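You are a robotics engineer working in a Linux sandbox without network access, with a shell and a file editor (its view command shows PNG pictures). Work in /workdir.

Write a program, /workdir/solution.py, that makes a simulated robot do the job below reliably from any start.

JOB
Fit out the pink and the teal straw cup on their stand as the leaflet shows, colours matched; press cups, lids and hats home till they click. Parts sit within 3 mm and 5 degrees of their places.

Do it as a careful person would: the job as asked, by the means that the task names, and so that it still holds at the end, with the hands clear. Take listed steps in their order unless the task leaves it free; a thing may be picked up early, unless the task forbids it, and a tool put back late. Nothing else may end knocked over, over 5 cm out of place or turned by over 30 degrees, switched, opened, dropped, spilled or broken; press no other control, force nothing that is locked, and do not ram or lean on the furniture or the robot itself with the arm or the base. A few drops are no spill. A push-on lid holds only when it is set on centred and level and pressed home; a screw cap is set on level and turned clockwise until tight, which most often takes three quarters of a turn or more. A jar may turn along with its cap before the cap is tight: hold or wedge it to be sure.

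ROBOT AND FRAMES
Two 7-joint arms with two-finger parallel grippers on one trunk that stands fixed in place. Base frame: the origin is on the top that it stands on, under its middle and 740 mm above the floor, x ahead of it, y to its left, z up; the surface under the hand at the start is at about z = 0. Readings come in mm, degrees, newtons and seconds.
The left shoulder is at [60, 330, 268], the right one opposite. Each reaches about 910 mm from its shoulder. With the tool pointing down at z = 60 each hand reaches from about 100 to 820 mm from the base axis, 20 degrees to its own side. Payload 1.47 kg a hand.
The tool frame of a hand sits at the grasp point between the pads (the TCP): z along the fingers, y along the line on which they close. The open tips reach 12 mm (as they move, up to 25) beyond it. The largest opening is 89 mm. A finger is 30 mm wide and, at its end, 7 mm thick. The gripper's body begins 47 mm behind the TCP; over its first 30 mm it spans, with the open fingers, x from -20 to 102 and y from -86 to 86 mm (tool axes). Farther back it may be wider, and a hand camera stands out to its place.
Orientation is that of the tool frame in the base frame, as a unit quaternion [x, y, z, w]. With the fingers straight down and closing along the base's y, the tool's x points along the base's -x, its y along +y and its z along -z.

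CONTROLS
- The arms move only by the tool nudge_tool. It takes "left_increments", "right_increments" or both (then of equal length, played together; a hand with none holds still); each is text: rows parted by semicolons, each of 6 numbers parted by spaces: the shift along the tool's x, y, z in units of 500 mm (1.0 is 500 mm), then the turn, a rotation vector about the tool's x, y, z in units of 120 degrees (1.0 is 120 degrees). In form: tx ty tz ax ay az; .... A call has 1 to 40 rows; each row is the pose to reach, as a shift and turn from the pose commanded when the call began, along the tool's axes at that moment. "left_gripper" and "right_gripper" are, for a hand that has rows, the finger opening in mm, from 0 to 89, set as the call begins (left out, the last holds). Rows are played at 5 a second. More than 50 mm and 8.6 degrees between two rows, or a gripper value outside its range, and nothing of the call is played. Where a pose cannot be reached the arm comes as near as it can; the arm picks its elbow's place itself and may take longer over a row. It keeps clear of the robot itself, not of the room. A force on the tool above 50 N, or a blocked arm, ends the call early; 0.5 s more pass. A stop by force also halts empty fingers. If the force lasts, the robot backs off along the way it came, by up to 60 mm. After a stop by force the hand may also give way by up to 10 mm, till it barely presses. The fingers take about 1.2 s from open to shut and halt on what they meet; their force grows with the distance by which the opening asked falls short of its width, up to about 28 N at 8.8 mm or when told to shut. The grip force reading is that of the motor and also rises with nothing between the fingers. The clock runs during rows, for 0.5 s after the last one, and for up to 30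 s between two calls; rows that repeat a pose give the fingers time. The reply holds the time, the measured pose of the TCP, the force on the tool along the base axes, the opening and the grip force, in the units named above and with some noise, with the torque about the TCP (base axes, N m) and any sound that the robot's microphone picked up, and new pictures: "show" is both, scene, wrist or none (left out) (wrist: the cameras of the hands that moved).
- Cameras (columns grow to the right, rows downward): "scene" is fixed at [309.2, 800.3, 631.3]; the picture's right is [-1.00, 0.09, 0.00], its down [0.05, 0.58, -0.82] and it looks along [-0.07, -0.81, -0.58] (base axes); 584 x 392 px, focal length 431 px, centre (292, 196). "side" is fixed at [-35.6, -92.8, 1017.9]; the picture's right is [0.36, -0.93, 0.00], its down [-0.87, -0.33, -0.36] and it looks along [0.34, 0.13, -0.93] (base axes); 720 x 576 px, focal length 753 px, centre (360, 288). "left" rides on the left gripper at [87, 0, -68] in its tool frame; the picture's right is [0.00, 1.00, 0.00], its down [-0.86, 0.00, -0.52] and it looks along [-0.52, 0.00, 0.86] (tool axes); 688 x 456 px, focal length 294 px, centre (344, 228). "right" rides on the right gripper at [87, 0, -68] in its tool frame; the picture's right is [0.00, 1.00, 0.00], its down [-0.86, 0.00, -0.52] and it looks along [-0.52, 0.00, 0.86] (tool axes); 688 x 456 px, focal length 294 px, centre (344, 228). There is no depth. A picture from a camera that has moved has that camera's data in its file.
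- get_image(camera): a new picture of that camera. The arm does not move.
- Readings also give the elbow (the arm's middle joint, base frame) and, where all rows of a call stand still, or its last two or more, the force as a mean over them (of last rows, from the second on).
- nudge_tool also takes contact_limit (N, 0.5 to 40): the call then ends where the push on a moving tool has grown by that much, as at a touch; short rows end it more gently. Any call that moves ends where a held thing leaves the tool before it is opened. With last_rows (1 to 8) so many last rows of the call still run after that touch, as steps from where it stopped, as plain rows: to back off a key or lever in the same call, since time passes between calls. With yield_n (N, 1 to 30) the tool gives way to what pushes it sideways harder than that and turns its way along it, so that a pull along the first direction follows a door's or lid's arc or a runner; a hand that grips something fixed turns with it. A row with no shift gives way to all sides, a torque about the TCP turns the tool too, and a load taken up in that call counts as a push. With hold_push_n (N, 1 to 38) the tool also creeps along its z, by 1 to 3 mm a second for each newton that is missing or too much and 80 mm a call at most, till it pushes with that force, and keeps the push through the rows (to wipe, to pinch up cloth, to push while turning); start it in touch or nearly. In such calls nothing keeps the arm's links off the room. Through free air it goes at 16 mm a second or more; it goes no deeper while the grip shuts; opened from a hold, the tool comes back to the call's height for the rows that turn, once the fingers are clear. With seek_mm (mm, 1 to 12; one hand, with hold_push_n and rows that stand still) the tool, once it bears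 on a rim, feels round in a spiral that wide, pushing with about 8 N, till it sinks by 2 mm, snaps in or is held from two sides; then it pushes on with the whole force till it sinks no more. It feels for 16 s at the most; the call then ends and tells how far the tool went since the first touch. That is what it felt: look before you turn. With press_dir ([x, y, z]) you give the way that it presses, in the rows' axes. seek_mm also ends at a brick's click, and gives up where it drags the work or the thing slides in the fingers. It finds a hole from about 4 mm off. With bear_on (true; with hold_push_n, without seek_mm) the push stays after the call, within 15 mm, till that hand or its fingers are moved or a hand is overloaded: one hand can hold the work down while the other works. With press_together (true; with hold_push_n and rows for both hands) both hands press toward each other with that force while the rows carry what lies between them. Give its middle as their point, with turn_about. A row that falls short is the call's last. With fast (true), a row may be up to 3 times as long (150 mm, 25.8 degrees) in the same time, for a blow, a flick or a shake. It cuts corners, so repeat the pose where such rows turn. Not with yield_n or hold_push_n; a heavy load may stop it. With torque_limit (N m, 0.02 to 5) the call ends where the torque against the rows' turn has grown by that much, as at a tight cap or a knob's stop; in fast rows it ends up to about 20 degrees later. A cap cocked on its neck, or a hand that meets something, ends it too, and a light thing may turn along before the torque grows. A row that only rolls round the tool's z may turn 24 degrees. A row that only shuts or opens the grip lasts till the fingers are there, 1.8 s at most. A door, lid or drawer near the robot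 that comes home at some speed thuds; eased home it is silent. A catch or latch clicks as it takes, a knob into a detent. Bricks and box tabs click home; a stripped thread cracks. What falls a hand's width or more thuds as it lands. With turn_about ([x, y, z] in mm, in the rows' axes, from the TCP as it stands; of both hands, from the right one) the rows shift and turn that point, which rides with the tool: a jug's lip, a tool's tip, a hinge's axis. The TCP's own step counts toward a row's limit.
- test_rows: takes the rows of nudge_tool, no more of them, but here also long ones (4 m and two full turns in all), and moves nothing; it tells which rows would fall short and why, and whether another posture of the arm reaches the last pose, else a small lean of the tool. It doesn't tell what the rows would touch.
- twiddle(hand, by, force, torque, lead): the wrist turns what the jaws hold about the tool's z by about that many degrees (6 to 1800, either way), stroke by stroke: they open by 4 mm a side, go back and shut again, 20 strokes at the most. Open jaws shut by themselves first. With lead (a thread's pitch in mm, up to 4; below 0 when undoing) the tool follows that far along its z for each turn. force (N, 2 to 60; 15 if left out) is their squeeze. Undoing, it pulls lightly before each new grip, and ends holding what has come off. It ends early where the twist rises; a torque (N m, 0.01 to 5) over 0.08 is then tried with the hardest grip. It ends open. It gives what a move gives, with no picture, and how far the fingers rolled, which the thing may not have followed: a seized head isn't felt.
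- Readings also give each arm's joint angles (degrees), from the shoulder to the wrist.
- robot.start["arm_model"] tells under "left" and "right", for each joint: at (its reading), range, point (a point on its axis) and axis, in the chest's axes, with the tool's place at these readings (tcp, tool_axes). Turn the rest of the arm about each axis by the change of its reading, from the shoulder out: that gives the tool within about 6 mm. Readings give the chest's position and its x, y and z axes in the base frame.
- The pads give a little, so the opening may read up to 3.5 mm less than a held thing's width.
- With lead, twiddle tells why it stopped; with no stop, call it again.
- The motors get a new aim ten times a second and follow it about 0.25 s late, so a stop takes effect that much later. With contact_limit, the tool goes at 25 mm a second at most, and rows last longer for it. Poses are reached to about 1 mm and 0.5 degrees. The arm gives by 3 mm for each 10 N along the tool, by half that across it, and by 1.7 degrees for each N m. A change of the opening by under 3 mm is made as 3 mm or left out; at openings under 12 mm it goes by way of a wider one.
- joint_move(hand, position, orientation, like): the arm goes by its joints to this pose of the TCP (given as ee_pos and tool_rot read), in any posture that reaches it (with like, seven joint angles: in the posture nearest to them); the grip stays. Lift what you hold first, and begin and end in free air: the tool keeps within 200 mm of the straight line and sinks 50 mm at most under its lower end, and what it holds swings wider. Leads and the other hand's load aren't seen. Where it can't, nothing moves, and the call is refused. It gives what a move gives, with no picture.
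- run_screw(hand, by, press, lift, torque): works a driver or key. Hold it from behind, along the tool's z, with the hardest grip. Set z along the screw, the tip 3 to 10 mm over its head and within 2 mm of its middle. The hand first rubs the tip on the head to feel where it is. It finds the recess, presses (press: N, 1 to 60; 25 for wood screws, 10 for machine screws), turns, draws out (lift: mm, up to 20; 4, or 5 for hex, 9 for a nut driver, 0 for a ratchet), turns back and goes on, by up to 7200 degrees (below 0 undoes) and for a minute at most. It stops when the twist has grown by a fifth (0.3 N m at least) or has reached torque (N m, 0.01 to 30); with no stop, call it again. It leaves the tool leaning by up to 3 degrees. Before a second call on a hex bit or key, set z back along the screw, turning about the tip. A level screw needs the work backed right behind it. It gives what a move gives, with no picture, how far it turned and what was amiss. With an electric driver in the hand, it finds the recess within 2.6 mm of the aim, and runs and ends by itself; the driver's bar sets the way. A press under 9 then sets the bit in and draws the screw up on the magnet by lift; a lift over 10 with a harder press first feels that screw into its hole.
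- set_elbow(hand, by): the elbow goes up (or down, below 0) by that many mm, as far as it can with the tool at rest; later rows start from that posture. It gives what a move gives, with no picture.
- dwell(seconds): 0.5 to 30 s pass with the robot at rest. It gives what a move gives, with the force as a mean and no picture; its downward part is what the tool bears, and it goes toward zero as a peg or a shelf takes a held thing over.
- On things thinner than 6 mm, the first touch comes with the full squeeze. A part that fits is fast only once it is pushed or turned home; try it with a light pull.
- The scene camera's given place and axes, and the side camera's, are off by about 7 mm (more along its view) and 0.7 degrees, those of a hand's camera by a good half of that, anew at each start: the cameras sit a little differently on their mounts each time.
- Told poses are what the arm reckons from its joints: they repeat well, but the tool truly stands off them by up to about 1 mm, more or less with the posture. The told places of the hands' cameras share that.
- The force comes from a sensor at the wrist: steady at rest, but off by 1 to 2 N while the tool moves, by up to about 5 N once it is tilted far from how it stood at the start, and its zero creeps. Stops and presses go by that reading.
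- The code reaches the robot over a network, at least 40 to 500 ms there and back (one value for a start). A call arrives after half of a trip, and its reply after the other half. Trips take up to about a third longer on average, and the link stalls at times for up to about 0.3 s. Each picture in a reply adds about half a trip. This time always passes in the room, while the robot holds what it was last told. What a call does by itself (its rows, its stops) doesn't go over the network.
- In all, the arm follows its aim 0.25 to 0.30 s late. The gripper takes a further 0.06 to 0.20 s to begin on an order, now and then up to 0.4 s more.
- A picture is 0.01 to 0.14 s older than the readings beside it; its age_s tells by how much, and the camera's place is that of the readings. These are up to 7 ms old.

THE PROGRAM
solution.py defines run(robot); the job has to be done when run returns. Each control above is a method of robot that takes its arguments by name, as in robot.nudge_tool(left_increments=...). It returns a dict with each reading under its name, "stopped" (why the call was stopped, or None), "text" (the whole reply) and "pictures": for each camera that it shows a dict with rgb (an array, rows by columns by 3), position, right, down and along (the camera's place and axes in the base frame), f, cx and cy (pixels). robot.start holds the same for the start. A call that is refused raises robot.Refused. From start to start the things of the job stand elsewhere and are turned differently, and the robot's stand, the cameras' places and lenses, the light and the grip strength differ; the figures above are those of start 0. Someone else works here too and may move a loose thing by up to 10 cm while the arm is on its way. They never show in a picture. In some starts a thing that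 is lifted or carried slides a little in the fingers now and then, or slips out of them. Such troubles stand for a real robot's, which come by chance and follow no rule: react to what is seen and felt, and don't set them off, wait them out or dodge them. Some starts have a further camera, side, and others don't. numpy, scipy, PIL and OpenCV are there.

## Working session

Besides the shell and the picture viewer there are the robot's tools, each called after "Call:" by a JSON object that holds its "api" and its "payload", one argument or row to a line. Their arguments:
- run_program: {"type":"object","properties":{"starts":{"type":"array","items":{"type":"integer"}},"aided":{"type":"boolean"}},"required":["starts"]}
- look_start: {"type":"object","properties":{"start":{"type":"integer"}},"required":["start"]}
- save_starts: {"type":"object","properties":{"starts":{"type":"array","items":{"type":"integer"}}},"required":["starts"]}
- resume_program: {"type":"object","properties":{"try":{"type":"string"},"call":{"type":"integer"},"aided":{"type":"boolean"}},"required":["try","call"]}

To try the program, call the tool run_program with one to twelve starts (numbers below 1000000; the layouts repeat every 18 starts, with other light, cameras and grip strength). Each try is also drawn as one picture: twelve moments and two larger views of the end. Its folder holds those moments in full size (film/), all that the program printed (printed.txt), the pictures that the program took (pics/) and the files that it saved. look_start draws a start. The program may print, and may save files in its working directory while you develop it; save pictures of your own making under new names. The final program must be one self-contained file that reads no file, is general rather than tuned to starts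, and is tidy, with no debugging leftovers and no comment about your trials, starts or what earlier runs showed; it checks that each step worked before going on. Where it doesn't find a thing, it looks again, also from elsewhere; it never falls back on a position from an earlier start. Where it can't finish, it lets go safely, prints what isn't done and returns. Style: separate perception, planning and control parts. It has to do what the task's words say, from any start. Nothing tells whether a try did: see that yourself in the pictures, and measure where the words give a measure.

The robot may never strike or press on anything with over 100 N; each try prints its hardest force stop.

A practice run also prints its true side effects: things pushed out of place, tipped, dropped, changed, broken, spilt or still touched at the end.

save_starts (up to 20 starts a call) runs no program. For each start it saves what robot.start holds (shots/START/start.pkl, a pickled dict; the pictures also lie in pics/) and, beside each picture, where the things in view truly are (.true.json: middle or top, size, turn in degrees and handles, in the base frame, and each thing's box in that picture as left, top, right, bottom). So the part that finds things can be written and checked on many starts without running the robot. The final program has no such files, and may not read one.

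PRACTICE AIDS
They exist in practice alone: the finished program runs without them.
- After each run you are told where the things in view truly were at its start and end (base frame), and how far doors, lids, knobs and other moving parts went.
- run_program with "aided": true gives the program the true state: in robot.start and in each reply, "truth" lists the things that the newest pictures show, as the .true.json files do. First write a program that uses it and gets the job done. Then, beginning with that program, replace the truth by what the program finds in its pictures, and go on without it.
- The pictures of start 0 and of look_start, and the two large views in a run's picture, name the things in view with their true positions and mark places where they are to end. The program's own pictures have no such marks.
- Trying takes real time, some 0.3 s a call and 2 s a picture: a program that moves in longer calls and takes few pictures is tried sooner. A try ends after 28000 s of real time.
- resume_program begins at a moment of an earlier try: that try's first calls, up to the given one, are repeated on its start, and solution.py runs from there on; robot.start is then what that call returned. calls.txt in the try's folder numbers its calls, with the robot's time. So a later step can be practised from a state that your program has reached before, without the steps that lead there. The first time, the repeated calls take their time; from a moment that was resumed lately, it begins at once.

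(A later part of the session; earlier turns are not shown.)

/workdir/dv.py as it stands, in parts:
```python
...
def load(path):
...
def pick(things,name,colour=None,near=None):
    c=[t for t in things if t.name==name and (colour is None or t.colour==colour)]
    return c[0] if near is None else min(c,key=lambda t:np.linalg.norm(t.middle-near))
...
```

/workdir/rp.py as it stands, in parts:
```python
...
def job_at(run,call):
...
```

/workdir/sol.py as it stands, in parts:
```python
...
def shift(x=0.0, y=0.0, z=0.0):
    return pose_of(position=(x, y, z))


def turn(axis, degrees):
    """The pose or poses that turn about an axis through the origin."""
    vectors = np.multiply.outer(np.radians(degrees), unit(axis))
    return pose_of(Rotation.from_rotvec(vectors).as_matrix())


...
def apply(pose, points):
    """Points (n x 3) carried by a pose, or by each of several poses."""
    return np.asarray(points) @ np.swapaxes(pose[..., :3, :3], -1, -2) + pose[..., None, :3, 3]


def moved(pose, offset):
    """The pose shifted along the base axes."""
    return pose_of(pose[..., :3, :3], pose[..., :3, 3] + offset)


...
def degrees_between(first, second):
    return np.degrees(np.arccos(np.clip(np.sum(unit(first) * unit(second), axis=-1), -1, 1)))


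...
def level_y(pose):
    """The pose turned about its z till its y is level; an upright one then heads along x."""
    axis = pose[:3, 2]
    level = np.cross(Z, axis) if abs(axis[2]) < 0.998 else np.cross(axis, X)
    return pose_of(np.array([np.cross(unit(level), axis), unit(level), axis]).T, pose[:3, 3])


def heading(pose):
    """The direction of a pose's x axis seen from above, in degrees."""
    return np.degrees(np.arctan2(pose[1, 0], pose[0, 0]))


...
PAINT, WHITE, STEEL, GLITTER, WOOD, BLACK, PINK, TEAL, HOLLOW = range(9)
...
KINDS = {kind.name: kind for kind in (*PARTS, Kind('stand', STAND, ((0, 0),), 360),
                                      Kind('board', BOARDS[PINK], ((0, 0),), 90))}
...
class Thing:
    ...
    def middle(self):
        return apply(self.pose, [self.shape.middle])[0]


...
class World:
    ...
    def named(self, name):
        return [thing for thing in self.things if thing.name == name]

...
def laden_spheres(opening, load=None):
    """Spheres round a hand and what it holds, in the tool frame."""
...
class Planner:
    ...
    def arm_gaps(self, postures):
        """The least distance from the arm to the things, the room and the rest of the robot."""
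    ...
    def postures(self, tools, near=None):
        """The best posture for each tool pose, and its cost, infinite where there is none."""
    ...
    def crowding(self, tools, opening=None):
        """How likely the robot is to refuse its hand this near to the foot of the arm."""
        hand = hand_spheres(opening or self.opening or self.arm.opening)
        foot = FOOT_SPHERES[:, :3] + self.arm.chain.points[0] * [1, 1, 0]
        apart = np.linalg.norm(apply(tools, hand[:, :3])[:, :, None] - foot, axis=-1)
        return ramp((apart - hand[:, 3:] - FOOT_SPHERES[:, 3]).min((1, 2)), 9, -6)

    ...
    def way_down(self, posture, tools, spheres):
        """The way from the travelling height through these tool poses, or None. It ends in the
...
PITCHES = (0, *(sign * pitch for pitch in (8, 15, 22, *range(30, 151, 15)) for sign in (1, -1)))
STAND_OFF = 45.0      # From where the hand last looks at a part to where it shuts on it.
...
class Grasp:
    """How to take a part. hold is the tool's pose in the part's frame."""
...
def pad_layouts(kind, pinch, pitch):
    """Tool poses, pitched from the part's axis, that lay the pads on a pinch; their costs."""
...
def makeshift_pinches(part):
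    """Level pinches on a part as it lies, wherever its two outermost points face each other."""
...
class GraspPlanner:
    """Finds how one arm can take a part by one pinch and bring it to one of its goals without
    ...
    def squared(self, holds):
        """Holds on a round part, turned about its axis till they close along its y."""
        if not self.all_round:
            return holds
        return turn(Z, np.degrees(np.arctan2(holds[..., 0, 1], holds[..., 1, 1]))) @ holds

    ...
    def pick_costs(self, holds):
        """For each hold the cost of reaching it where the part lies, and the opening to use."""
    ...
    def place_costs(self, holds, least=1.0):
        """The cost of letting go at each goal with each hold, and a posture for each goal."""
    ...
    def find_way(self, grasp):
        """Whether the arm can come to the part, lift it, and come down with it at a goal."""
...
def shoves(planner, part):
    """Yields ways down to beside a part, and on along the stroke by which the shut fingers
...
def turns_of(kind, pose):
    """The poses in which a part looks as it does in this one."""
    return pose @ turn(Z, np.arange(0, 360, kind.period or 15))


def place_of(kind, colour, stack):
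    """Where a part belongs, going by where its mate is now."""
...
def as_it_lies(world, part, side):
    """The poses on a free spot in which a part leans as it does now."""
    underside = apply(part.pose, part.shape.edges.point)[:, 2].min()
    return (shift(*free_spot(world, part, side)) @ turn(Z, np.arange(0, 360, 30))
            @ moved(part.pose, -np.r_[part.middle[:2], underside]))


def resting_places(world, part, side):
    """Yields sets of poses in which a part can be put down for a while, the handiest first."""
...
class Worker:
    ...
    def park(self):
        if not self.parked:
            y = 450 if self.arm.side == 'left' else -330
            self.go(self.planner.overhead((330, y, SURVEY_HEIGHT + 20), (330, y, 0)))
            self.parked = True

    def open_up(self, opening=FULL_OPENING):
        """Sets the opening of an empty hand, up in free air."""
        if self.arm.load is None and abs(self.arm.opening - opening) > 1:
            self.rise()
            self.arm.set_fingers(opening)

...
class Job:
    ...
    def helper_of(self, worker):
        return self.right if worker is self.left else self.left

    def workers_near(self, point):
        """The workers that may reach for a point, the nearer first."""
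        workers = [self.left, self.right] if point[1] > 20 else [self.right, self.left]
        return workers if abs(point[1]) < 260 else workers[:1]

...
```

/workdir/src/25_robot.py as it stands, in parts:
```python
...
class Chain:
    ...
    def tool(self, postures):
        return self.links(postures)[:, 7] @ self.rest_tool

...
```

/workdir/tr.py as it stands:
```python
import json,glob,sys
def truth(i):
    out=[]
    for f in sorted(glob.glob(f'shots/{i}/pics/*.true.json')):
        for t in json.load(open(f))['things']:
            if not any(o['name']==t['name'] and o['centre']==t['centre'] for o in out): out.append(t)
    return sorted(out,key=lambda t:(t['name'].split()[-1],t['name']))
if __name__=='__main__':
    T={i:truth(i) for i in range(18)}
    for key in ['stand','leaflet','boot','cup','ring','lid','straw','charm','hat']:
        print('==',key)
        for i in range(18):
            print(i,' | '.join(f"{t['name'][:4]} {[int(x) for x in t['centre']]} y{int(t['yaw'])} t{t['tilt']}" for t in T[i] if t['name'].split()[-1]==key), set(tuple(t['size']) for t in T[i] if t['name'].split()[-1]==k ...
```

```bash
cd /workdir && cat rp.py devlog.py | head -220; diff <(cat src_v7/5*.py) <(cat src/5*.py) | head -120
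```

```text
"""job state from a run's view record"""
from dv import *
from fake import Fake
import re
def job_at(run,call):
    d,R=run_views(run); lay=int(d.split('start')[-1])%18
    job=Job(Fake(lay,M)); c=max(k for k in R if k<=call); r=R[c]
    W=job.world; W.things=[Thing(n,BOARDS[c] if n=='board' else LEAFLET if n=='leaflet' else KINDS[n].shape,p,c,g) for n,c,p,g in r['things']]
    W.safe_height=125; job.stand=W.named('stand')[0]
    W.right_wall=min(-485,min(t.pose[1,3] for t in W.things if t.name=='board')-300)
    job.stacks={}
    for col in COLOURS:
        seat=apply(job.stand.pose,[[SEAT_OFFSETS[col],0,0]])[0]; job.stacks[col]={'stand':job.stand}
        for k in PARTS:
            for t in W.named(k.name):
                if np.linalg.norm((t.pose[:3,3]-seat)[:2])<8 and t.grip is None: job.stacks[col][k.name]=t
    for line in open(d+'/replies.txt'):
        m=re.match(r"#(\d+) joint_move \{'hand': '(\w+)'.*\[([-\d., ]+)\]  \[",line)
        if m and int(m[1])<=call:
            job.robot.q[m[2]]=np.radians(np.array(m[3].split(','),float))
    for w in job.workers.values(): w.arm.read(job.robot.reply()); w.arm.aim=w.arm.pose
    return job

def hold_state(run, call):
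    """job with the holder at its pose in the first view at or after call, the helper as it was at call"""
    d,R=run_views(run); c=min(k for k in R if k>=call); job=job_at(run,call); r=R[c]
    job.world.things=[Thing(n,BOARDS[c] if n=='board' else LEAFLET if n=='leaflet' else KINDS[n].shape,p,c,g) for n,c,p,g in r['things']]
    W=job.world; job.stand=W.named('stand')[0]
    for col in COLOURS:
        seat=apply(job.stand.pose,[[SEAT_OFFSETS[col],0,0]])[0]; job.stacks[col]={'stand':job.stand}
        for k in PARTS:
            for t in W.named(k.name):
                if np.linalg.norm((t.pose[:3,3]-seat)[:2])<8 and t.grip is None: job.stacks[col][k.name]=t
    w=job.workers[r['side']]; a=w.arm; part=next(t for t in W.things if t.grip is not None)
    q=job.robot.q[a.side]
    for T in line_between(a.chain.tool(q)[0], r['tool'], 20.0): q=a.chain.solve(q[None],T[None],10)[0][0]
    job.robot.q[a.side]=q; a.load=part; w.pinch=KINDS[part.name].pinches[0]; job.robot.w[a.side]=w.pinch.width; a.opening=max(w.pinch.width-10,0)
    a.read(job.robot.reply()); a.aim=a.pose
    col=min(COLOURS,key=lambda col:np.linalg.norm(apply(job.stand.pose,[[SEAT_OFFSETS[col],0,0]])[0][:2]-part.pose[:2,3]))
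    return job,w,KINDS[part.name],col


# ---- dev only
import pickle, time, re
_LOG = {'f': None, 'calls': 0, 'truth': None, 't0': time.process_time(), 'views': []}
def _fmt(a):
    if isinstance(a, Thing):
        return f"<{a.name}{COLOUR_NAMES.get(a.colour,'')[:1]} {a.middle.round(1).tolist()} t{degrees_between(a.pose[:3,2],Z):.1f} h{heading(a.pose):.0f}>"
    if isinstance(a, Fit): return f'[{a.support:.2f}/{a.count}]'
    if isinstance(a, np.ndarray): return str(a.round(2).tolist())
    return str(a)
def note(*a):
    if _LOG['f'] is None: _LOG['f'] = open('dev.txt', 'w')
    print(f"#{_LOG['calls']}", *map(_fmt, a), file=_LOG['f'], flush=True)
def _tw(a, b): return twist_between(a, b) * [1, 1, 1, 57.3, 57.3, 57.3]
def _true(thing):
    key = {'handles': 'ring'}.get(thing.name, thing.name)
    c = [t for t in _LOG['truth'] or [] if t['name'].split()[-1] == key]
    if not c: return ''
    t = min(c, key=lambda t: np.linalg.norm(t['centre'] - thing.middle))
    return f"true {t['centre']} t{t['tilt']} y{t['yaw']}"
def note_view(worker, view):
    _LOG['views'].append(dict(call=_LOG['calls'], side=worker.arm.side, tool=view.tool, error=view.lens.error, gains=view.lens.gains, screens=view.screens,
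        things=[(t.name, t.colour, t.pose, t.grip) for t in worker.world.things], truth=_LOG['truth']))
    pickle.dump(_LOG['views'], open('views.pkl', 'wb'))
def note_grasp(part, g, direct):
    t = part.pose @ g.hold
    note('=== GRASP', part, '' if direct else 'REGRASP', f'cost {g.cost:.1f} w{g.pinch.width} open{g.opening:.0f} lean {degrees_between(t[:3,2],-Z):.0f}/{degrees_between(g.hold[:3,2],-Z):.0f}', 'grip', inverse(g.hold)[:3, 3].round(1), f"cpu {time.process_time()-_LOG['t0']:.0f}")
def note_lineup(part, before, stack, fits):
    m = stack[KINDS[part.name].mate]; note('lineup', part, _true(part), *fits, m, _true(m))
def note_result(part, place, fits):
    note('result', part, _true(part), 'off', (inverse(place) @ part.pose)[:3, 3], *fits)
class Recorder:
    def __init__(s, robot): s.robot = robot; s.start = robot.start; s.Refused = robot.Refused; s.f = open('replies.txt', 'w')
    def __getattr__(s, name):
        def call(**k):
            try: r = getattr(s.robot, name)(**k)
            except s.Refused as e:
                _LOG['calls'] += 1; note('REFUSED', name, k.get('hand'), np.round(k.get('position', 0)), np.round(k.get('like', 0)), 'from', s.__dict__.get('last', {}).get(f"{k.get('hand')}_joint angles"), str(e)[:30]); raise
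            _LOG['calls'] += 1
            if 'left_joint angles' in r: s.last = r
            if r.get('truth') is not None: _LOG['truth'] = r['truth']
            args = {a: (f'{b.count(";")+1} rows to {[round(float(x)*m,1) for x,m in zip(b.split(";")[-1].split(),(500,)*3+(120,)*3)]}' if 'increments' in a else b) for a, b in k.items() if a not in ('orientation', 'like', 'position')}
            side = k.get('hand') or next((a.split('_')[0] for a in k if 'increments' in a), None) or s.__dict__.get('side'); s.side = side
            extra = [l for l in r['text'].split('\n') if not re.match(r'(time|left_|right_|chest|truth|head pan)', l)]
            print(f"#{_LOG['calls']}", name, args, *([r['time']] + [r[f'{side}_{n}'] for n in ('ee_pos', 'contact_force', 'ft_torque', 'gripper_width', 'grasp_force') + (('joint angles',) if name == 'joint_move' else ())] if side and 'time' in r else []), 'STOP ' + r['stopped'] if r['stopped'] else '', extra if name != 'get_image' else '', file=s.f, flush=True)
            return r
        return call

def guarded(f):
    import traceback
    try: f()
    except Exception as e:
        note(traceback.format_exc()); print('EXC', repr(e)[:150])
    note('END cpu', round(time.process_time()))
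    return True
97c97,101
<     def crowding(self, tools):
---
>     def from_foot(self, points):
>         """The level offsets of points from the foot of the arm."""
>         return (points - self.arm.chain.points[0]) * [1, 1, 0]
> 
>     def crowding(self, tools, opening=None):
99c103
<         hand = coarse_hand(self.opening or self.arm.opening)
---
>         hand = hand_spheres(opening or self.opening or self.arm.opening)
102c106
<         return ramp((apart - hand[:, 3:] - FOOT_SPHERES[:, 3]).min((1, 2)), 10, -5)
---
>         return ramp((apart - hand[:, 3:] - FOOT_SPHERES[:, 3]).min((1, 2)), 9, -6)
144c148,150
<             totals = efforts + costs[batch] + 0.4 * np.abs(postures - self.arm.posture) @ JOINT_WEIGHTS
---
>             folded_up = ramp(np.degrees(postures[:, 3]), 160, 175)
>             totals = (efforts + costs[batch] + RISKY * folded_up
>                       + 0.4 * np.abs(postures - self.arm.posture) @ JOINT_WEIGHTS)
260a267
> NEAREST_SPOT = 130.0  # The least x at which a part may be left.
308a316,323
> def hooks(tool, opening, part):
>     """Whether fingers that rise straight up from this pose would catch on a part."""
>     spheres = finger_spheres(opening)
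>     centres = apply(np.linspace(tool, moved(tool, Z * 60), 16), spheres[:, :3])
>     gaps = np.array([(part.distance(each) - spheres[:, 3]).min() for each in centres])
>     return gaps.min() < min(gaps[0], 0) - 2
> 
> 
386c401,402
<                 option[usable] = narrowness + tightness(gaps, 1.5)
---
>                 option[usable] = (narrowness + tightness(gaps, 1.5)
>                                   + 8 * planner.crowding(tools[usable], opening))
451c467
< def roomier(world, part):
---
> def roomier(planner, part):
453c469
<     points = apply(part.pose, part.shape.surface(6.0)) + Z * 1.5
---
>     world, points = planner.world, apply(part.pose, part.shape.surface(6.0)) + Z * 1.5
458,459c474,476
<     gaps = world.gaps(passed, skip=(part,)).min(2)
<     room = sum(world.gaps(passed[:, (0, -1)] + Z * rise, skip=(part,)).mean(2) for rise in (25, 90))
---
>     gaps, ends = world.gaps(passed, skip=(part,)).min(2), passed[:, (0, -1)]
>     room = sum(world.gaps(ends + Z * rise, skip=(part,)).mean(2) for rise in (25, 90))
>     room += np.minimum(np.linalg.norm(planner.from_foot(ends), axis=-1).mean(2), 170)
461c478,479
<     usable = (gaps.min(1) > np.minimum(gaps[:, 0], 0) - 0.5) & (gains > 4)
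---
>     usable = ((gaps.min(1) > np.minimum(gaps[:, 0], 0) - 0.5) & (gains > 4)
>               & (part.middle[0] + shifts[:, 0] > NEAREST_SPOT))
474c492
<     for motion, gain in zip(*roomier(planner.world, part)):
---
>     for motion, gain in zip(*roomier(planner, part)):
480,481c498,501
<         costs = (tightness(gaps, 1.0) + awkwardness(starts) - gain / 8
<                  + 3 * (1 - np.abs(starts[:, :3, 1] @ unit(motion))))
---
>         crowding = np.max([planner.crowding(moved(starts, step))
>                            for step in (Z * 45, 0 * Z, stroke / 4, stroke / 2)], axis=0)
>         costs = (tightness(gaps, 1.0) + awkwardness(starts) + RISKY * crowding
>                  + 3 * (1 - np.abs(starts[:, :3, 1] @ unit(motion))) - gain / 8)
533c553
<     x, y = np.meshgrid(np.arange(130, 520, cell), np.arange(-520, 520, cell), indexing='ij')
---
>     x, y = np.meshgrid(np.arange(NEAREST_SPOT, 520, cell), np.arange(-520, 520, cell), indexing='ij')
```

```bash
cd /workdir && cat > tn2.py <<'EOF'
from rp import *
import sys
M.note=lambda *a:0
run,call,name,col=[('023_start133',671,'hat',TEAL),('030_start211',725,'hat',PINK)][int(sys.argv[1])]
job=job_at(run,call); part=pick(job.world.things,name,col); kind=KINDS[name]
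print('part',part.middle.round(1),degrees_between(part.pose[:3,2],Z).round(1),'lowest',apply(part.pose,part.shape.edges.point)[:,2].min().round(2), 'wall', job.world.right_wall)
for t in job.world.things:
    if np.linalg.norm(t.middle-part.middle)<260: print('  ',t.name,t.colour,t.pose[:3,3].round(1), round(heading(t.pose)))
print({c:list(s) for c,s in job.stacks.items()})
if call==725: job.stacks[TEAL].setdefault('charm',[t for t in job.world.named('charm') if t not in job.stacks[PINK].values()][0])
part.pose=level_y(part.pose)
w=job.workers_near(part.middle)[0]; job.helper_of(w).park()
places=turns_of(kind,place_of(kind,col,job.stacks[col]))
for label,goals,entry,pinches in [('direct',places,kind.entry,kind.pinches)]+[('rest',g,0,kind.pinches) for g in resting_places(job.world,part,w.arm.side)]+[('mk',as_it_lies(job.world,part,w.arm.side),0,makeshift_pinches(part))]:
  print(label, len(pinches))
  for pinch in pinches[:4]:
    gp=GraspPlanner(w.planner,part,pinch,goals,entry)
    for pitch in PITCHES:
        layouts,lc=pad_layouts(kind,pinch,pitch)
        frames=pinch.frame@turn(Z,pinch.azimuths); n=0
        for frame in frames[(part.pose@frames@layouts[0])[:,2,2]<0.1]:
            c,o=gp.pick_costs(frame@layouts); n+=np.isfinite(c).any()
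        if n:
            offers=gp.offers(pitch,[])
            print('   pitch',pitch,'pickable',n,'offers',len(offers),[round(o.cost,1) for o in offers[:5]],[gp.find_way(o) for o in offers[:5] if np.isfinite(o.cost)],flush=True)
EOF
(python3 tn2.py 0 > o0.txt 2>&1 & python3 tn2.py 1 > o1.txt 2>&1; wait); cat o0.txt o1.txt | cut -c1-170 | head -120
```

```text
part [141.5 407.4   7.5] 105.4 lowest 0.05 wall -520.7295917775709
   board 7 [277.7 331.   -0.2] 0
   hat 7 [140.4 394.   11.3] 177
{6: ['stand', 'boot', 'cup', 'handles', 'lid', 'straw', 'charm', 'hat'], 7: ['stand', 'boot', 'cup', 'handles', 'lid', 'straw', 'charm']}
direct 1
   pitch -45 pickable 1 offers 1 [np.float64(32.9)] [False]
   pitch -60 pickable 1 offers 1 [np.float64(inf)] []
   pitch 75 pickable 1 offers 1 [np.float64(inf)] []
   pitch -75 pickable 1 offers 1 [np.float64(inf)] []
   pitch 90 pickable 2 offers 2 [np.float64(inf), np.float64(inf)] []
   pitch -90 pickable 2 offers 2 [np.float64(inf), np.float64(inf)] []
   pitch 105 pickable 2 offers 2 [np.float64(inf), np.float64(inf)] []
   pitch -105 pickable 2 offers 2 [np.float64(inf), np.float64(inf)] []
   pitch 120 pickable 2 offers 0 [] []
   pitch -120 pickable 2 offers 0 [] []
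   pitch 135 pickable 1 offers 0 [] []
   pitch -135 pickable 1 offers 0 [] []
   pitch 150 pickable 1 offers 0 [] []
   pitch -150 pickable 1 offers 0 [] []
rest 1
   pitch -45 pickable 1 offers 0 [] []
   pitch -60 pickable 1 offers 0 [] []
   pitch 75 pickable 1 offers 0 [] []
   pitch -75 pickable 1 offers 0 [] []
   pitch 90 pickable 2 offers 0 [] []
   pitch -90 pickable 2 offers 0 [] []
   pitch 105 pickable 2 offers 0 [] []
   pitch -105 pickable 2 offers 0 [] []
   pitch 120 pickable 2 offers 0 [] []
   pitch -120 pickable 2 offers 0 [] []
   pitch 135 pickable 1 offers 0 [] []
   pitch -135 pickable 1 offers 0 [] []
   pitch 150 pickable 1 offers 0 [] []
   pitch -150 pickable 1 offers 0 [] []
rest 1
   pitch -45 pickable 1 offers 1 [np.float64(35.0)] [False]
   pitch -60 pickable 1 offers 1 [np.float64(inf)] []
   pitch 75 pickable 1 offers 1 [np.float64(inf)] []
   pitch -75 pickable 1 offers 1 [np.float64(inf)] []
   pitch 90 pickable 2 offers 2 [np.float64(inf), np.float64(inf)] []
   pitch -90 pickable 2 offers 2 [np.float64(inf), np.float64(inf)] []
   pitch 105 pickable 2 offers 2 [np.float64(inf), np.float64(inf)] []
   pitch -105 pickable 2 offers 2 [np.float64(inf), np.float64(inf)] []
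   pitch 120 pickable 2 offers 2 [np.float64(inf), np.float64(inf)] []
   pitch -120 pickable 2 offers 2 [np.float64(inf), np.float64(inf)] []
   pitch 135 pickable 1 offers 1 [np.float64(inf)] []
   pitch -135 pickable 1 offers 1 [np.float64(inf)] []
   pitch 150 pickable 1 offers 1 [np.float64(inf)] []
   pitch -150 pickable 1 offers 1 [np.float64(inf)] []
mk 10
   pitch 8 pickable 1 offers 1 [np.float64(inf)] []
   pitch -8 pickable 1 offers 1 [np.float64(inf)] []
   pitch 15 pickable 1 offers 1 [np.float64(inf)] []
   pitch -15 pickable 1 offers 1 [np.float64(inf)] []
   pitch 22 pickable 1 offers 1 [np.float64(inf)] []
   pitch -22 pickable 1 offers 1 [np.float64(33.3)] [False]
part [ 225.9 -329.1   21. ] 0.0 lowest 7.04 wall -565.5839800046307
   board 6 [ 327.3 -265.6    0.1] -8
   hat 6 [ 225.9 -329.1    7. ] 2
{6: ['stand', 'boot', 'cup', 'handles', 'lid', 'straw', 'charm'], 7: ['stand', 'boot', 'cup', 'handles', 'lid', 'straw', 'charm']}
direct 1
   pitch 0 pickable 24 offers 24 [np.float64(inf), np.float64(inf), np.float64(inf), np.float64(inf), np.float64(inf)] []
rest 1
   pitch 0 pickable 24 offers 24 [np.float64(inf), np.float64(inf), np.float64(inf), np.float64(inf), np.float64(inf)] []
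rest 1
   pitch 0 pickable 24 offers 0 [] []
mk 12
   pitch 0 pickable 2 offers 2 [np.float64(inf), np.float64(inf)] []
   pitch 0 pickable 2 offers 2 [np.float64(inf), np.float64(inf)] []
   pitch 0 pickable 2 offers 2 [np.float64(inf), np.float64(inf)] []
   pitch 0 pickable 2 offers 2 [np.float64(inf), np.float64(inf)] []
```

```bash
cd /workdir && grep -E 'hat|TROUBLE' runs/023_start133/dev.txt 2>/dev/null | cut -c1-170 | tail -30; ls runs | tail -5; cat > tn3.py <<'EOF'
from rp import *
M.note=lambda *a:0
job=job_at('023_start133',671); part=pick(job.world.things,'hat',TEAL); w=job.left; job.right.park(); w.open_up(0)
for i,way in enumerate(shoves(w.planner,part)):
    end=w.arm.chain.tool(way.last_posture)[0]
    print(way.tool[:3,3].round(),(end-way.tool)[:3,3].round(),degrees_between(end[:3,2],-Z).round(),w.planner.crowding(np.array([way.tool,end])).round(2))
    if i>3: break
EOF
python3 tn3.py
```

```text
#338 still <hatp [239.1, -274.8, 14.7] t105.7 h174> <hatp [238.4, -274.9, 14.6] t106.5 h175> [0.74/74]
#375 still <hatt [143.0, 405.8, 8.1] t106.5 h177> <hatt [143.3, 406.0, 7.8] t105.8 h177> [0.76/89]
#416 still <hatp [238.4, -274.9, 14.6] t106.5 h175> <hatp [239.1, -274.0, 14.5] t105.7 h174> [0.70/91]
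#461 TROUBLE Mishap('the left arm was stopped: stopped (left hand): the held thing left the tool; the commanded pose is now the measured one')
#490 still <hatt [143.3, 406.0, 7.8] t105.8 h177> <hatt [142.8, 405.7, 7.7] t105.8 h178> [0.66/180]
#490 still <hatp [239.1, -274.0, 14.5] t105.7 h174> <hatp [238.7, -275.3, 14.6] t107.6 h174> [0.64/146]
#517 TROUBLE Mishap('the straw does not sit right')
#559 still <hatp [238.7, -275.3, 14.6] t107.6 h174> <hatp [240.4, -274.1, 14.5] t106.0 h174> [0.74/102]
#597 still <hatt [142.8, 405.7, 7.7] t105.8 h178> <hatt [141.5, 407.4, 7.5] t105.4 h177> [0.77/86]
#630 === GRASP <hatp [240.4, -274.1, 14.5] t106.0 h-94>  cost 8.8 w19 open37 lean 31/75 grip [-8.0, -0.0, 21.8] cpu 367
#634 still <hatp [240.4, -274.1, 14.5] t106.0 h-94> <hatp [240.3, -274.5, 14.5] t106.1 h-94> [0.61/69]
#637 still <hatp [240.3, -274.5, 14.5] t106.1 h-94> <hatp [240.2, -273.4, 14.5] t105.3 h-94> [0.78/102]
#637 still <hatp [240.2, -273.4, 14.5] t105.3 h-94> <hatp [240.2, -273.8, 14.5] t105.4 h-94> [0.71/173]
#655 lineup <hatp [295.4, 58.9, 227.9] t3.0 h125> true [295.0, 58.0, 227.0] t2 y-78.0 [0.55/144] [0.72/333] [0.61/281] [0.81/68] <strawp [294.6, 59.2, 112.8] t0.6 h79> tr
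#667 result <hatp [294.7, 59.8, 199.9] t0.0 h125> true [295.0, 59.0, 199.0] t0 y-78.0 off [-0.16, 0.34, 0.77, -0.05, -0.07, 0.0] [0.56/190]
#671 === GRASP <hatt [141.5, 407.4, 7.5] t105.4 h-95>  cost 34.1 w19 open31 lean 48/60 grip [-8.3, -0.0, 25.5] cpu 413
#680 still <hatt [141.5, 407.4, 7.5] t105.4 h-95> <hatt [143.7, 407.4, 7.5] t106.2 h-94> [0.69/37]
#683 still <hatt [141.5, 407.4, 7.5] t105.4 h-95> <hatt [144.0, 407.2, 7.2] t105.2 h-95> [0.80/77]
#683 still <hatt [144.0, 407.2, 7.2] t105.2 h-95> <hatt [144.2, 407.2, 6.8] t105.6 h-95> [0.76/118]
#686 TROUBLE Mishap('the fingers met something 3 mm short of the hat')
#686 === GRASP <hatt [144.2, 407.2, 6.8] t105.6 h-95> REGRASP cost 36.4 w19 open31 lean 48/60 grip [-8.3, -0.0, 25.5] cpu 440
#690 still <hatt [144.2, 407.2, 6.8] t105.6 h-95> <hatt [143.5, 407.4, 6.7] t105.9 h-95> [0.75/32]
#693 still <hatt [144.2, 407.2, 6.8] t105.6 h-95> <hatt [144.6, 407.2, 6.4] t105.4 h-96> [0.85/80]
#693 still <hatt [144.6, 407.2, 6.4] t105.4 h-96> <hatt [144.3, 407.2, 6.2] t105.6 h-96> [0.82/114]
#708 === GRASP <hatt [270.0, 266.3, 15.5] t106.0 h-90>  cost 6.7 w19 open37 lean 61/45 grip [-8.8, -0.0, 21.7] cpu 448
#713 still <hatt [270.0, 266.3, 15.5] t106.0 h-90> <hatt [268.9, 265.9, 15.2] t107.3 h-94> [0.77/54]
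#716 still <hatt [268.9, 265.9, 15.2] t107.3 h-94> <hatt [268.9, 265.0, 14.5] t107.6 h-94> [0.81/84]
#716 still <hatt [268.9, 265.0, 14.5] t107.6 h-94> <hatt [268.9, 265.1, 13.9] t107.7 h-95> [0.81/138]
#734 lineup <hatt [167.0, 14.3, 226.9] t2.1 h155> true [169.0, 13.0, 226.0] t3 y-46.0 [0.54/61] [0.99/13] [0.55/154] [0.86/35] <strawt [167.1, 14.7, 113.2] t0.6 h5> true 
#744 result <hatt [167.8, 14.7, 199.8] t0.6 h155> true [168.0, 14.0, 199.0] t1 y-47.0 off [-1.51, 0.69, 0.66, 0.12, -0.07, -0.0] [0.67/114]
030_start213
030_start214
030_start215
031_start211
032_start211
[142. 367.  31.] [  9. 107.   0.] 40.0 [1. 0.]
[140. 373.  31.] [  9. 107.  -0.] 40.0 [1. 0.]
[142. 367.  31.] [ 6. 77.  0.] 40.0 [1. 0.]
[138. 374.  31.] [  9. 107.  -0.] 40.0 [1. 0.]
[140. 373.  31.] [ 6. 77. -0.] 40.0 [1. 0.]
```

```bash
cd /workdir && grep -E 'hatt' runs/023_start133/dev.txt | cut -c1-170 | head -8; cat tplan.py; python3 - <<'EOF'
import json,glob
for s in range(18):
    out={}
    for f in glob.glob(f'shots/{s}/pics/*.true.json'):
        d=json.load(open(f))
        d=d if isinstance(d,list) else d.get('things',d)
        for t in d:
            if 'hat' in t['name']: out[t['name']]=(t['centre'],t.get('tilt'))
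    print(s,out)
EOF
```

```text
#66 still <hatt [143.6, 407.5, 7.2] t106.1 h177> <hatt [142.2, 409.6, 7.4] t106.5 h176> [0.62/69]
#108 still <hatt [142.2, 409.6, 7.4] t106.5 h176> <hatt [144.1, 406.5, 8.1] t105.9 h177> [0.68/173]
#112 still <hatt [144.1, 406.5, 8.1] t105.9 h177> <hatt [144.1, 408.7, 8.2] t106.2 h174> [0.64/59]
#208 still <hatt [144.1, 408.7, 8.2] t106.2 h174> <hatt [143.0, 405.8, 8.1] t106.5 h177> [0.68/76]
#375 still <hatt [143.0, 405.8, 8.1] t106.5 h177> <hatt [143.3, 406.0, 7.8] t105.8 h177> [0.76/89]
#490 still <hatt [143.3, 406.0, 7.8] t105.8 h177> <hatt [142.8, 405.7, 7.7] t105.8 h178> [0.66/180]
#597 still <hatt [142.8, 405.7, 7.7] t105.8 h178> <hatt [141.5, 407.4, 7.5] t105.4 h177> [0.77/86]
#671 === GRASP <hatt [141.5, 407.4, 7.5] t105.4 h-95>  cost 34.1 w19 open31 lean 48/60 grip [-8.3, -0.0, 25.5] cpu 413
"""offline grasp planning over the truth of all layouts"""
from dv import *
from tr import truth
from fake import Fake
import sys
def world_of(i):
    T=truth(i); things=[]
    for t in T:
        x=from_truth(t)
        if x is not None:
            if t['tilt']>1: x.pose=shift(*t['centre'])@turn(Z,t['yaw'])@turn(X,t['tilt'])@shift(*-x.shape.middle)
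            things.append(x)
    for c,side in ((PINK,1),(TEAL,-1)):
        st=[t for t in things if t.name=='straw' and t.colour==c][0]; ch=min([t for t in things if t.name=='charm'],key=lambda t:np.linalg.norm(t.middle-st.middle))
        d=st.middle-ch.middle; yaw=np.degrees(np.arctan2(d[1],d[0])-np.arctan2(-90*side,180))
        things.append(Thing('board',BOARDS[c],shift(*st.middle[:2],0)@turn(Z,yaw)@shift(-90,90*side),c))
    l=([t for t in T if 'leaflet' in t['name']]+[{'centre':[560,0,133],'yaw':-90}])[0]
    things.append(Thing('leaflet',LEAFLET,shift(*l['centre'])@turn(Z,wrapped(l['yaw'],90))@turn(Y,-62)@shift(-150)))
    return things
def job_of(i):
    job=Job(Fake(i,M)); W=job.world; W.things=world_of(i); W.safe_height=125
    job.stand=[t for t in W.things if t.name=='stand'][0]; job.stacks={c:{'stand':job.stand} for c in COLOURS}
    W.right_wall=min(-485,min(t.pose[1,3] for t in W.things if t.name=='board')-300)
    for t in W.things:
        if t.name in KINDS: steady(t)
    return job
if __name__=='__main__':
  M.note=lambda *a:0
  only=[a for a in sys.argv[1:] if not a.isdigit()]
  for i in [int(a) for a in sys.argv[1:] if a.isdigit()]:
    job=job_of(i); out=[]
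    for kind in PARTS:
        for c in COLOURS:
            ps=[p for p in job.loose() if p.name==kind.name and p.colour in (c,None)]
            if not ps: continue
            part=job.part_for(kind,c); t0=time.time()
            if not only or kind.name in only:
              try:
                plan=job.plan_take(part,kind,c,[])
                if plan is None: raise NoWay()
                w,g,direct=plan
                out.append(f"{kind.name}{COLOUR_NAMES[c][0]}:{w.arm.side[0]}{'' if direct else ' REGRASP'} c{g.cost:.1f} p{degrees_between(g.hold[:3,2],-Z):.0f} w{g.pinch.width:.0f} z{(g.hold@shift(z=tip_depth(g.pinch.width)))[2,3]:.0f} {'FLIP' if g.way.last_posture[5]<0.15 else ''} {time.time()-t0:.0f}s")
              except NoWay as e: out.append(f'{kind.name}{COLOUR_NAMES[c][0]}: NOWAY {part.middle.round()} t{degrees_between(part.pose[:3,2],Z):.0f} {time.time()-t0:.0f}s')
            part.pose=place_of(kind,c,job.stacks[c]); job.stacks[c][kind.name]=part
    print(i,' | '.join(out),flush=True)
0 {'pink straw hat': ([200.0, -284.0, 16.0], 107), 'teal straw hat': ([225.0, 377.0, 15.0], 106)}
1 {'pink straw hat': ([288.0, -75.0, 7.0], 106), 'teal straw hat': ([263.0, 177.0, 7.0], 106)}
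2 {'pink straw hat': ([175.0, -371.0, 7.0], 106), 'teal straw hat': ([257.0, 152.0, 15.0], 106)}
3 {'pink straw hat': ([238.0, -345.0, 22.0], 0), 'teal straw hat': ([374.0, 283.0, 15.0], 106)}
4 {'pink straw hat': ([269.0, -327.0, 15.0], 106), 'teal straw hat': ([239.0, 354.0, 22.0], 0)}
5 {'pink straw hat': ([207.0, -237.0, 16.0], 107), 'teal straw hat': ([412.0, 430.0, 15.0], 106)}
6 {'pink straw hat': ([400.0, -316.0, 16.0], 107), 'teal straw hat': ([397.0, 332.0, 15.0], 106)}
7 {'pink straw hat': ([242.0, -274.0, 16.0], 107), 'teal straw hat': ([144.0, 406.0, 7.0], 106)}
8 {'pink straw hat': ([223.0, -379.0, 16.0], 107), 'teal straw hat': ([215.0, 312.0, 15.0], 106)}
9 {'pink straw hat': ([319.0, -234.0, 16.0], 107), 'teal straw hat': ([211.0, 236.0, 15.0], 106)}
10 {'pink straw hat': ([344.0, -37.0, 7.0], 106), 'teal straw hat': ([218.0, 397.0, 15.0], 106)}
11 {'pink straw hat': ([298.0, -136.0, 11.0], 78), 'teal straw hat': ([439.0, 333.0, 15.0], 106)}
12 {'pink straw hat': ([395.0, -343.0, 16.0], 107), 'teal straw hat': ([228.0, 331.0, 16.0], 107)}
13 {'pink straw hat': ([228.0, -327.0, 22.0], 0), 'teal straw hat': ([205.0, 353.0, 14.0], 63)}
14 {'pink straw hat': ([333.0, -395.0, 15.0], 106), 'teal straw hat': ([201.0, 297.0, 22.0], 0)}
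15 {'pink straw hat': ([315.0, -34.0, 7.0], 106), 'teal straw hat': ([219.0, 431.0, 15.0], 106)}
16 {'pink straw hat': ([208.0, -300.0, 22.0], 0), 'teal straw hat': ([180.0, 396.0, 7.0], 106)}
17 {'pink straw hat': ([289.0, -272.0, 16.0], 107), 'teal straw hat': ([255.0, 355.0, 15.0], 106)}
```

```bash
cd /workdir && cat > tn4.py <<'EOF'
from rp import *
import sys
M.note=lambda *a:0
job=job_at('023_start133',671); part=pick(job.world.things,'hat',TEAL); kind=KINDS['hat']; col=TEAL
part.pose=level_y(part.pose)
if len(sys.argv)>1: part.pose=moved(part.pose,np.array([144,406,part.middle[2]])-part.middle)
w=job.left; job.right.park()
places=turns_of(kind,place_of(kind,col,job.stacks[col]))
pinch=kind.pinches[0]
gp=GraspPlanner(w.planner,part,pinch,places,kind.entry); P=gp.planner
for pitch in range(-25,-70,-5):
    layouts,lc=pad_layouts(kind,pinch,pitch)
    frames=pinch.frame@turn(Z,pinch.azimuths)
    for frame in frames[(part.pose@frames@layouts[0])[:,2,2]<0.1]:
        holds=frame@layouts
        c,o=gp.pick_costs(holds)
        if not np.isfinite(c).any(): continue
        c=c+lc+gp.place_costs(gp.squared(holds))[0].min(0)
        for i in np.argsort(c)[:3]:
            if not np.isfinite(c[i]): continue
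            T=part.pose@holds[i]; (q,),(e,)=P.postures(T[None])
            g=Grasp(c[i],pinch,holds[i],o[i],q)
            why=''
            if np.isfinite(e):
                way=P.way_down(q,[T@shift(z=-STAND_OFF),T],laden_spheres(g.opening))
                why='no way down' if way is None else 'ok' if gp.find_way(g) else 'no lift/deliver'
            print(pitch,T[:3,3].round(),T[:3,2].round(2),T[:3,0].round(2),'c',c[i].round(1),'open',o[i],'e',e.round(1),'crowd',P.crowding(T[None],o[i]).round(2),np.degrees(q).round(),P.arm_gaps(q[None]).round(),why)
print(np.degrees(w.arm.chain.low),np.degrees(w.arm.chain.high))
EOF
(python3 tn4.py > o0.txt 2>&1 & python3 tn4.py 1 > o1.txt 2>&1; wait); cat o0.txt o1.txt | cut -c1-200
```

```text
-45 [136. 412.  31.] [ 0.11 -0.88 -0.47] [-0.22 -0.48  0.85] c 12.4 open 26.0 e 18.3 crowd [0.57] [-47.  18. -30. 154.  24.  75. 159.] [23.] no way down
-45 [135. 413.  31.] [ 0.11 -0.88 -0.47] [-0.22 -0.48  0.85] c 12.6 open 26.0 e 17.8 crowd [0.55] [-47.  18. -30. 153.  24.  75. 159.] [23.] no way down
-50 [135. 410.  32.] [ 0.13 -0.83 -0.54] [-0.21 -0.56  0.8 ] c 12.5 open 26.0 e 19.5 crowd [0.6] [-48.  11. -30. 158.  22.  70. 162.] [21.] no way down
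-50 [135. 411.  32.] [ 0.13 -0.83 -0.54] [-0.21 -0.56  0.8 ] c 12.8 open 26.0 e 19.2 crowd [0.59] [-48.  11. -30. 158.  22.  71. 162.] [22.] no way down
-55 [135. 408.  33.] [ 0.15 -0.78 -0.61] [-0.2  -0.63  0.75] c 12.6 open 26.0 e 20.7 crowd [0.62] [-49.   4. -30. 163.  20.  66. 165.] [20.] no lift/deliver
-55 [135. 409.  33.] [ 0.15 -0.78 -0.61] [-0.2  -0.63  0.75] c 12.8 open 26.0 e 20.5 crowd [0.61] [-49.   4. -30. 163.  20.  66. 165.] [20.] no lift/deliver
-60 [135. 407.  34.] [ 0.17 -0.72 -0.67] [-0.19 -0.69  0.7 ] c 15.1 open 31.0 e inf crowd [1.] [-80.  -3.   0. 167.  19.  63. 167.] [12.] 
-60 [135. 406.  34.] [ 0.17 -0.72 -0.67] [-0.19 -0.69  0.7 ] c 15.2 open 31.0 e inf crowd [1.] [-80.  -3.   0. 167.  19.  63. 167.] [12.] 
-65 [134. 404.  35.] [ 0.18 -0.66 -0.73] [-0.17 -0.75  0.63] c 14.8 open 31.0 e inf crowd [1.] [-80. -10.   0. 171.  20.  60. 168.] [1.] 
-65 [135. 404.  34.] [ 0.18 -0.66 -0.73] [-0.17 -0.75  0.63] c 15.1 open 31.0 e inf crowd [1.] [-80. -10.   0. 172.  20.  60. 168.] [1.] 
[-175. -116. -175.   -3. -175.  -95. -175.] [175. 118. 175. 181. 175. 178. 175.]
-45 [138. 410.  31.] [ 0.11 -0.88 -0.47] [-0.22 -0.48  0.85] c 12.4 open 26.0 e 17.4 crowd [0.52] [-46.  18. -30. 154.  25.  75. 159.] [23.] no way down
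-45 [138. 411.  31.] [ 0.11 -0.88 -0.47] [-0.22 -0.48  0.85] c 12.5 open 26.0 e 16.9 crowd [0.5] [-46.  18. -30. 154.  24.  75. 159.] [23.] no way down
-50 [138. 409.  32.] [ 0.13 -0.83 -0.54] [-0.21 -0.56  0.8 ] c 12.5 open 26.0 e 18.5 crowd [0.55] [-47.  11. -30. 158.  23.  70. 162.] [22.] no way down
-50 [138. 409.  32.] [ 0.13 -0.83 -0.54] [-0.21 -0.56  0.8 ] c 12.6 open 26.0 e 18.2 crowd [0.53] [-47.  11. -30. 158.  23.  71. 162.] [22.] no way down
-55 [138. 407.  33.] [ 0.15 -0.78 -0.61] [-0.2  -0.63  0.75] c 12.5 open 26.0 e 19.7 crowd [0.56] [-49.   4. -30. 163.  21.  66. 166.] [21.] no lift/deliver
-55 [137. 407.  33.] [ 0.15 -0.78 -0.61] [-0.2  -0.63  0.75] c 12.6 open 26.0 e 19.5 crowd [0.55] [-49.   4. -30. 163.  20.  66. 166.] [21.] no lift/deliver
-60 [137. 405.  34.] [ 0.17 -0.72 -0.67] [-0.19 -0.69  0.7 ] c 15.4 open 31.0 e 25.2 crowd [1.] [-137.   -6.   60.  167.   25.   65.  163.] [12.] ok
-60 [137. 405.  34.] [ 0.17 -0.72 -0.67] [-0.19 -0.69  0.7 ] c 15.5 open 31.0 e inf crowd [1.] [-79.  -3.   0. 167.  20.  63. 167.] [12.] 
-65 [137. 403.  35.] [ 0.18 -0.66 -0.73] [-0.17 -0.75  0.63] c 15.0 open 31.0 e inf crowd [1.] [-79. -11.   0. 172.  20.  60. 168.] [2.] 
-65 [137. 402.  34.] [ 0.18 -0.66 -0.73] [-0.17 -0.75  0.63] c 15.4 open 31.0 e inf crowd [1.] [-79. -10.   0. 172.  21.  60. 168.] [2.] 
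[-175. -116. -175.   -3. -175.  -95. -175.] [175. 118. 175. 181. 175. 178. 175.]
```

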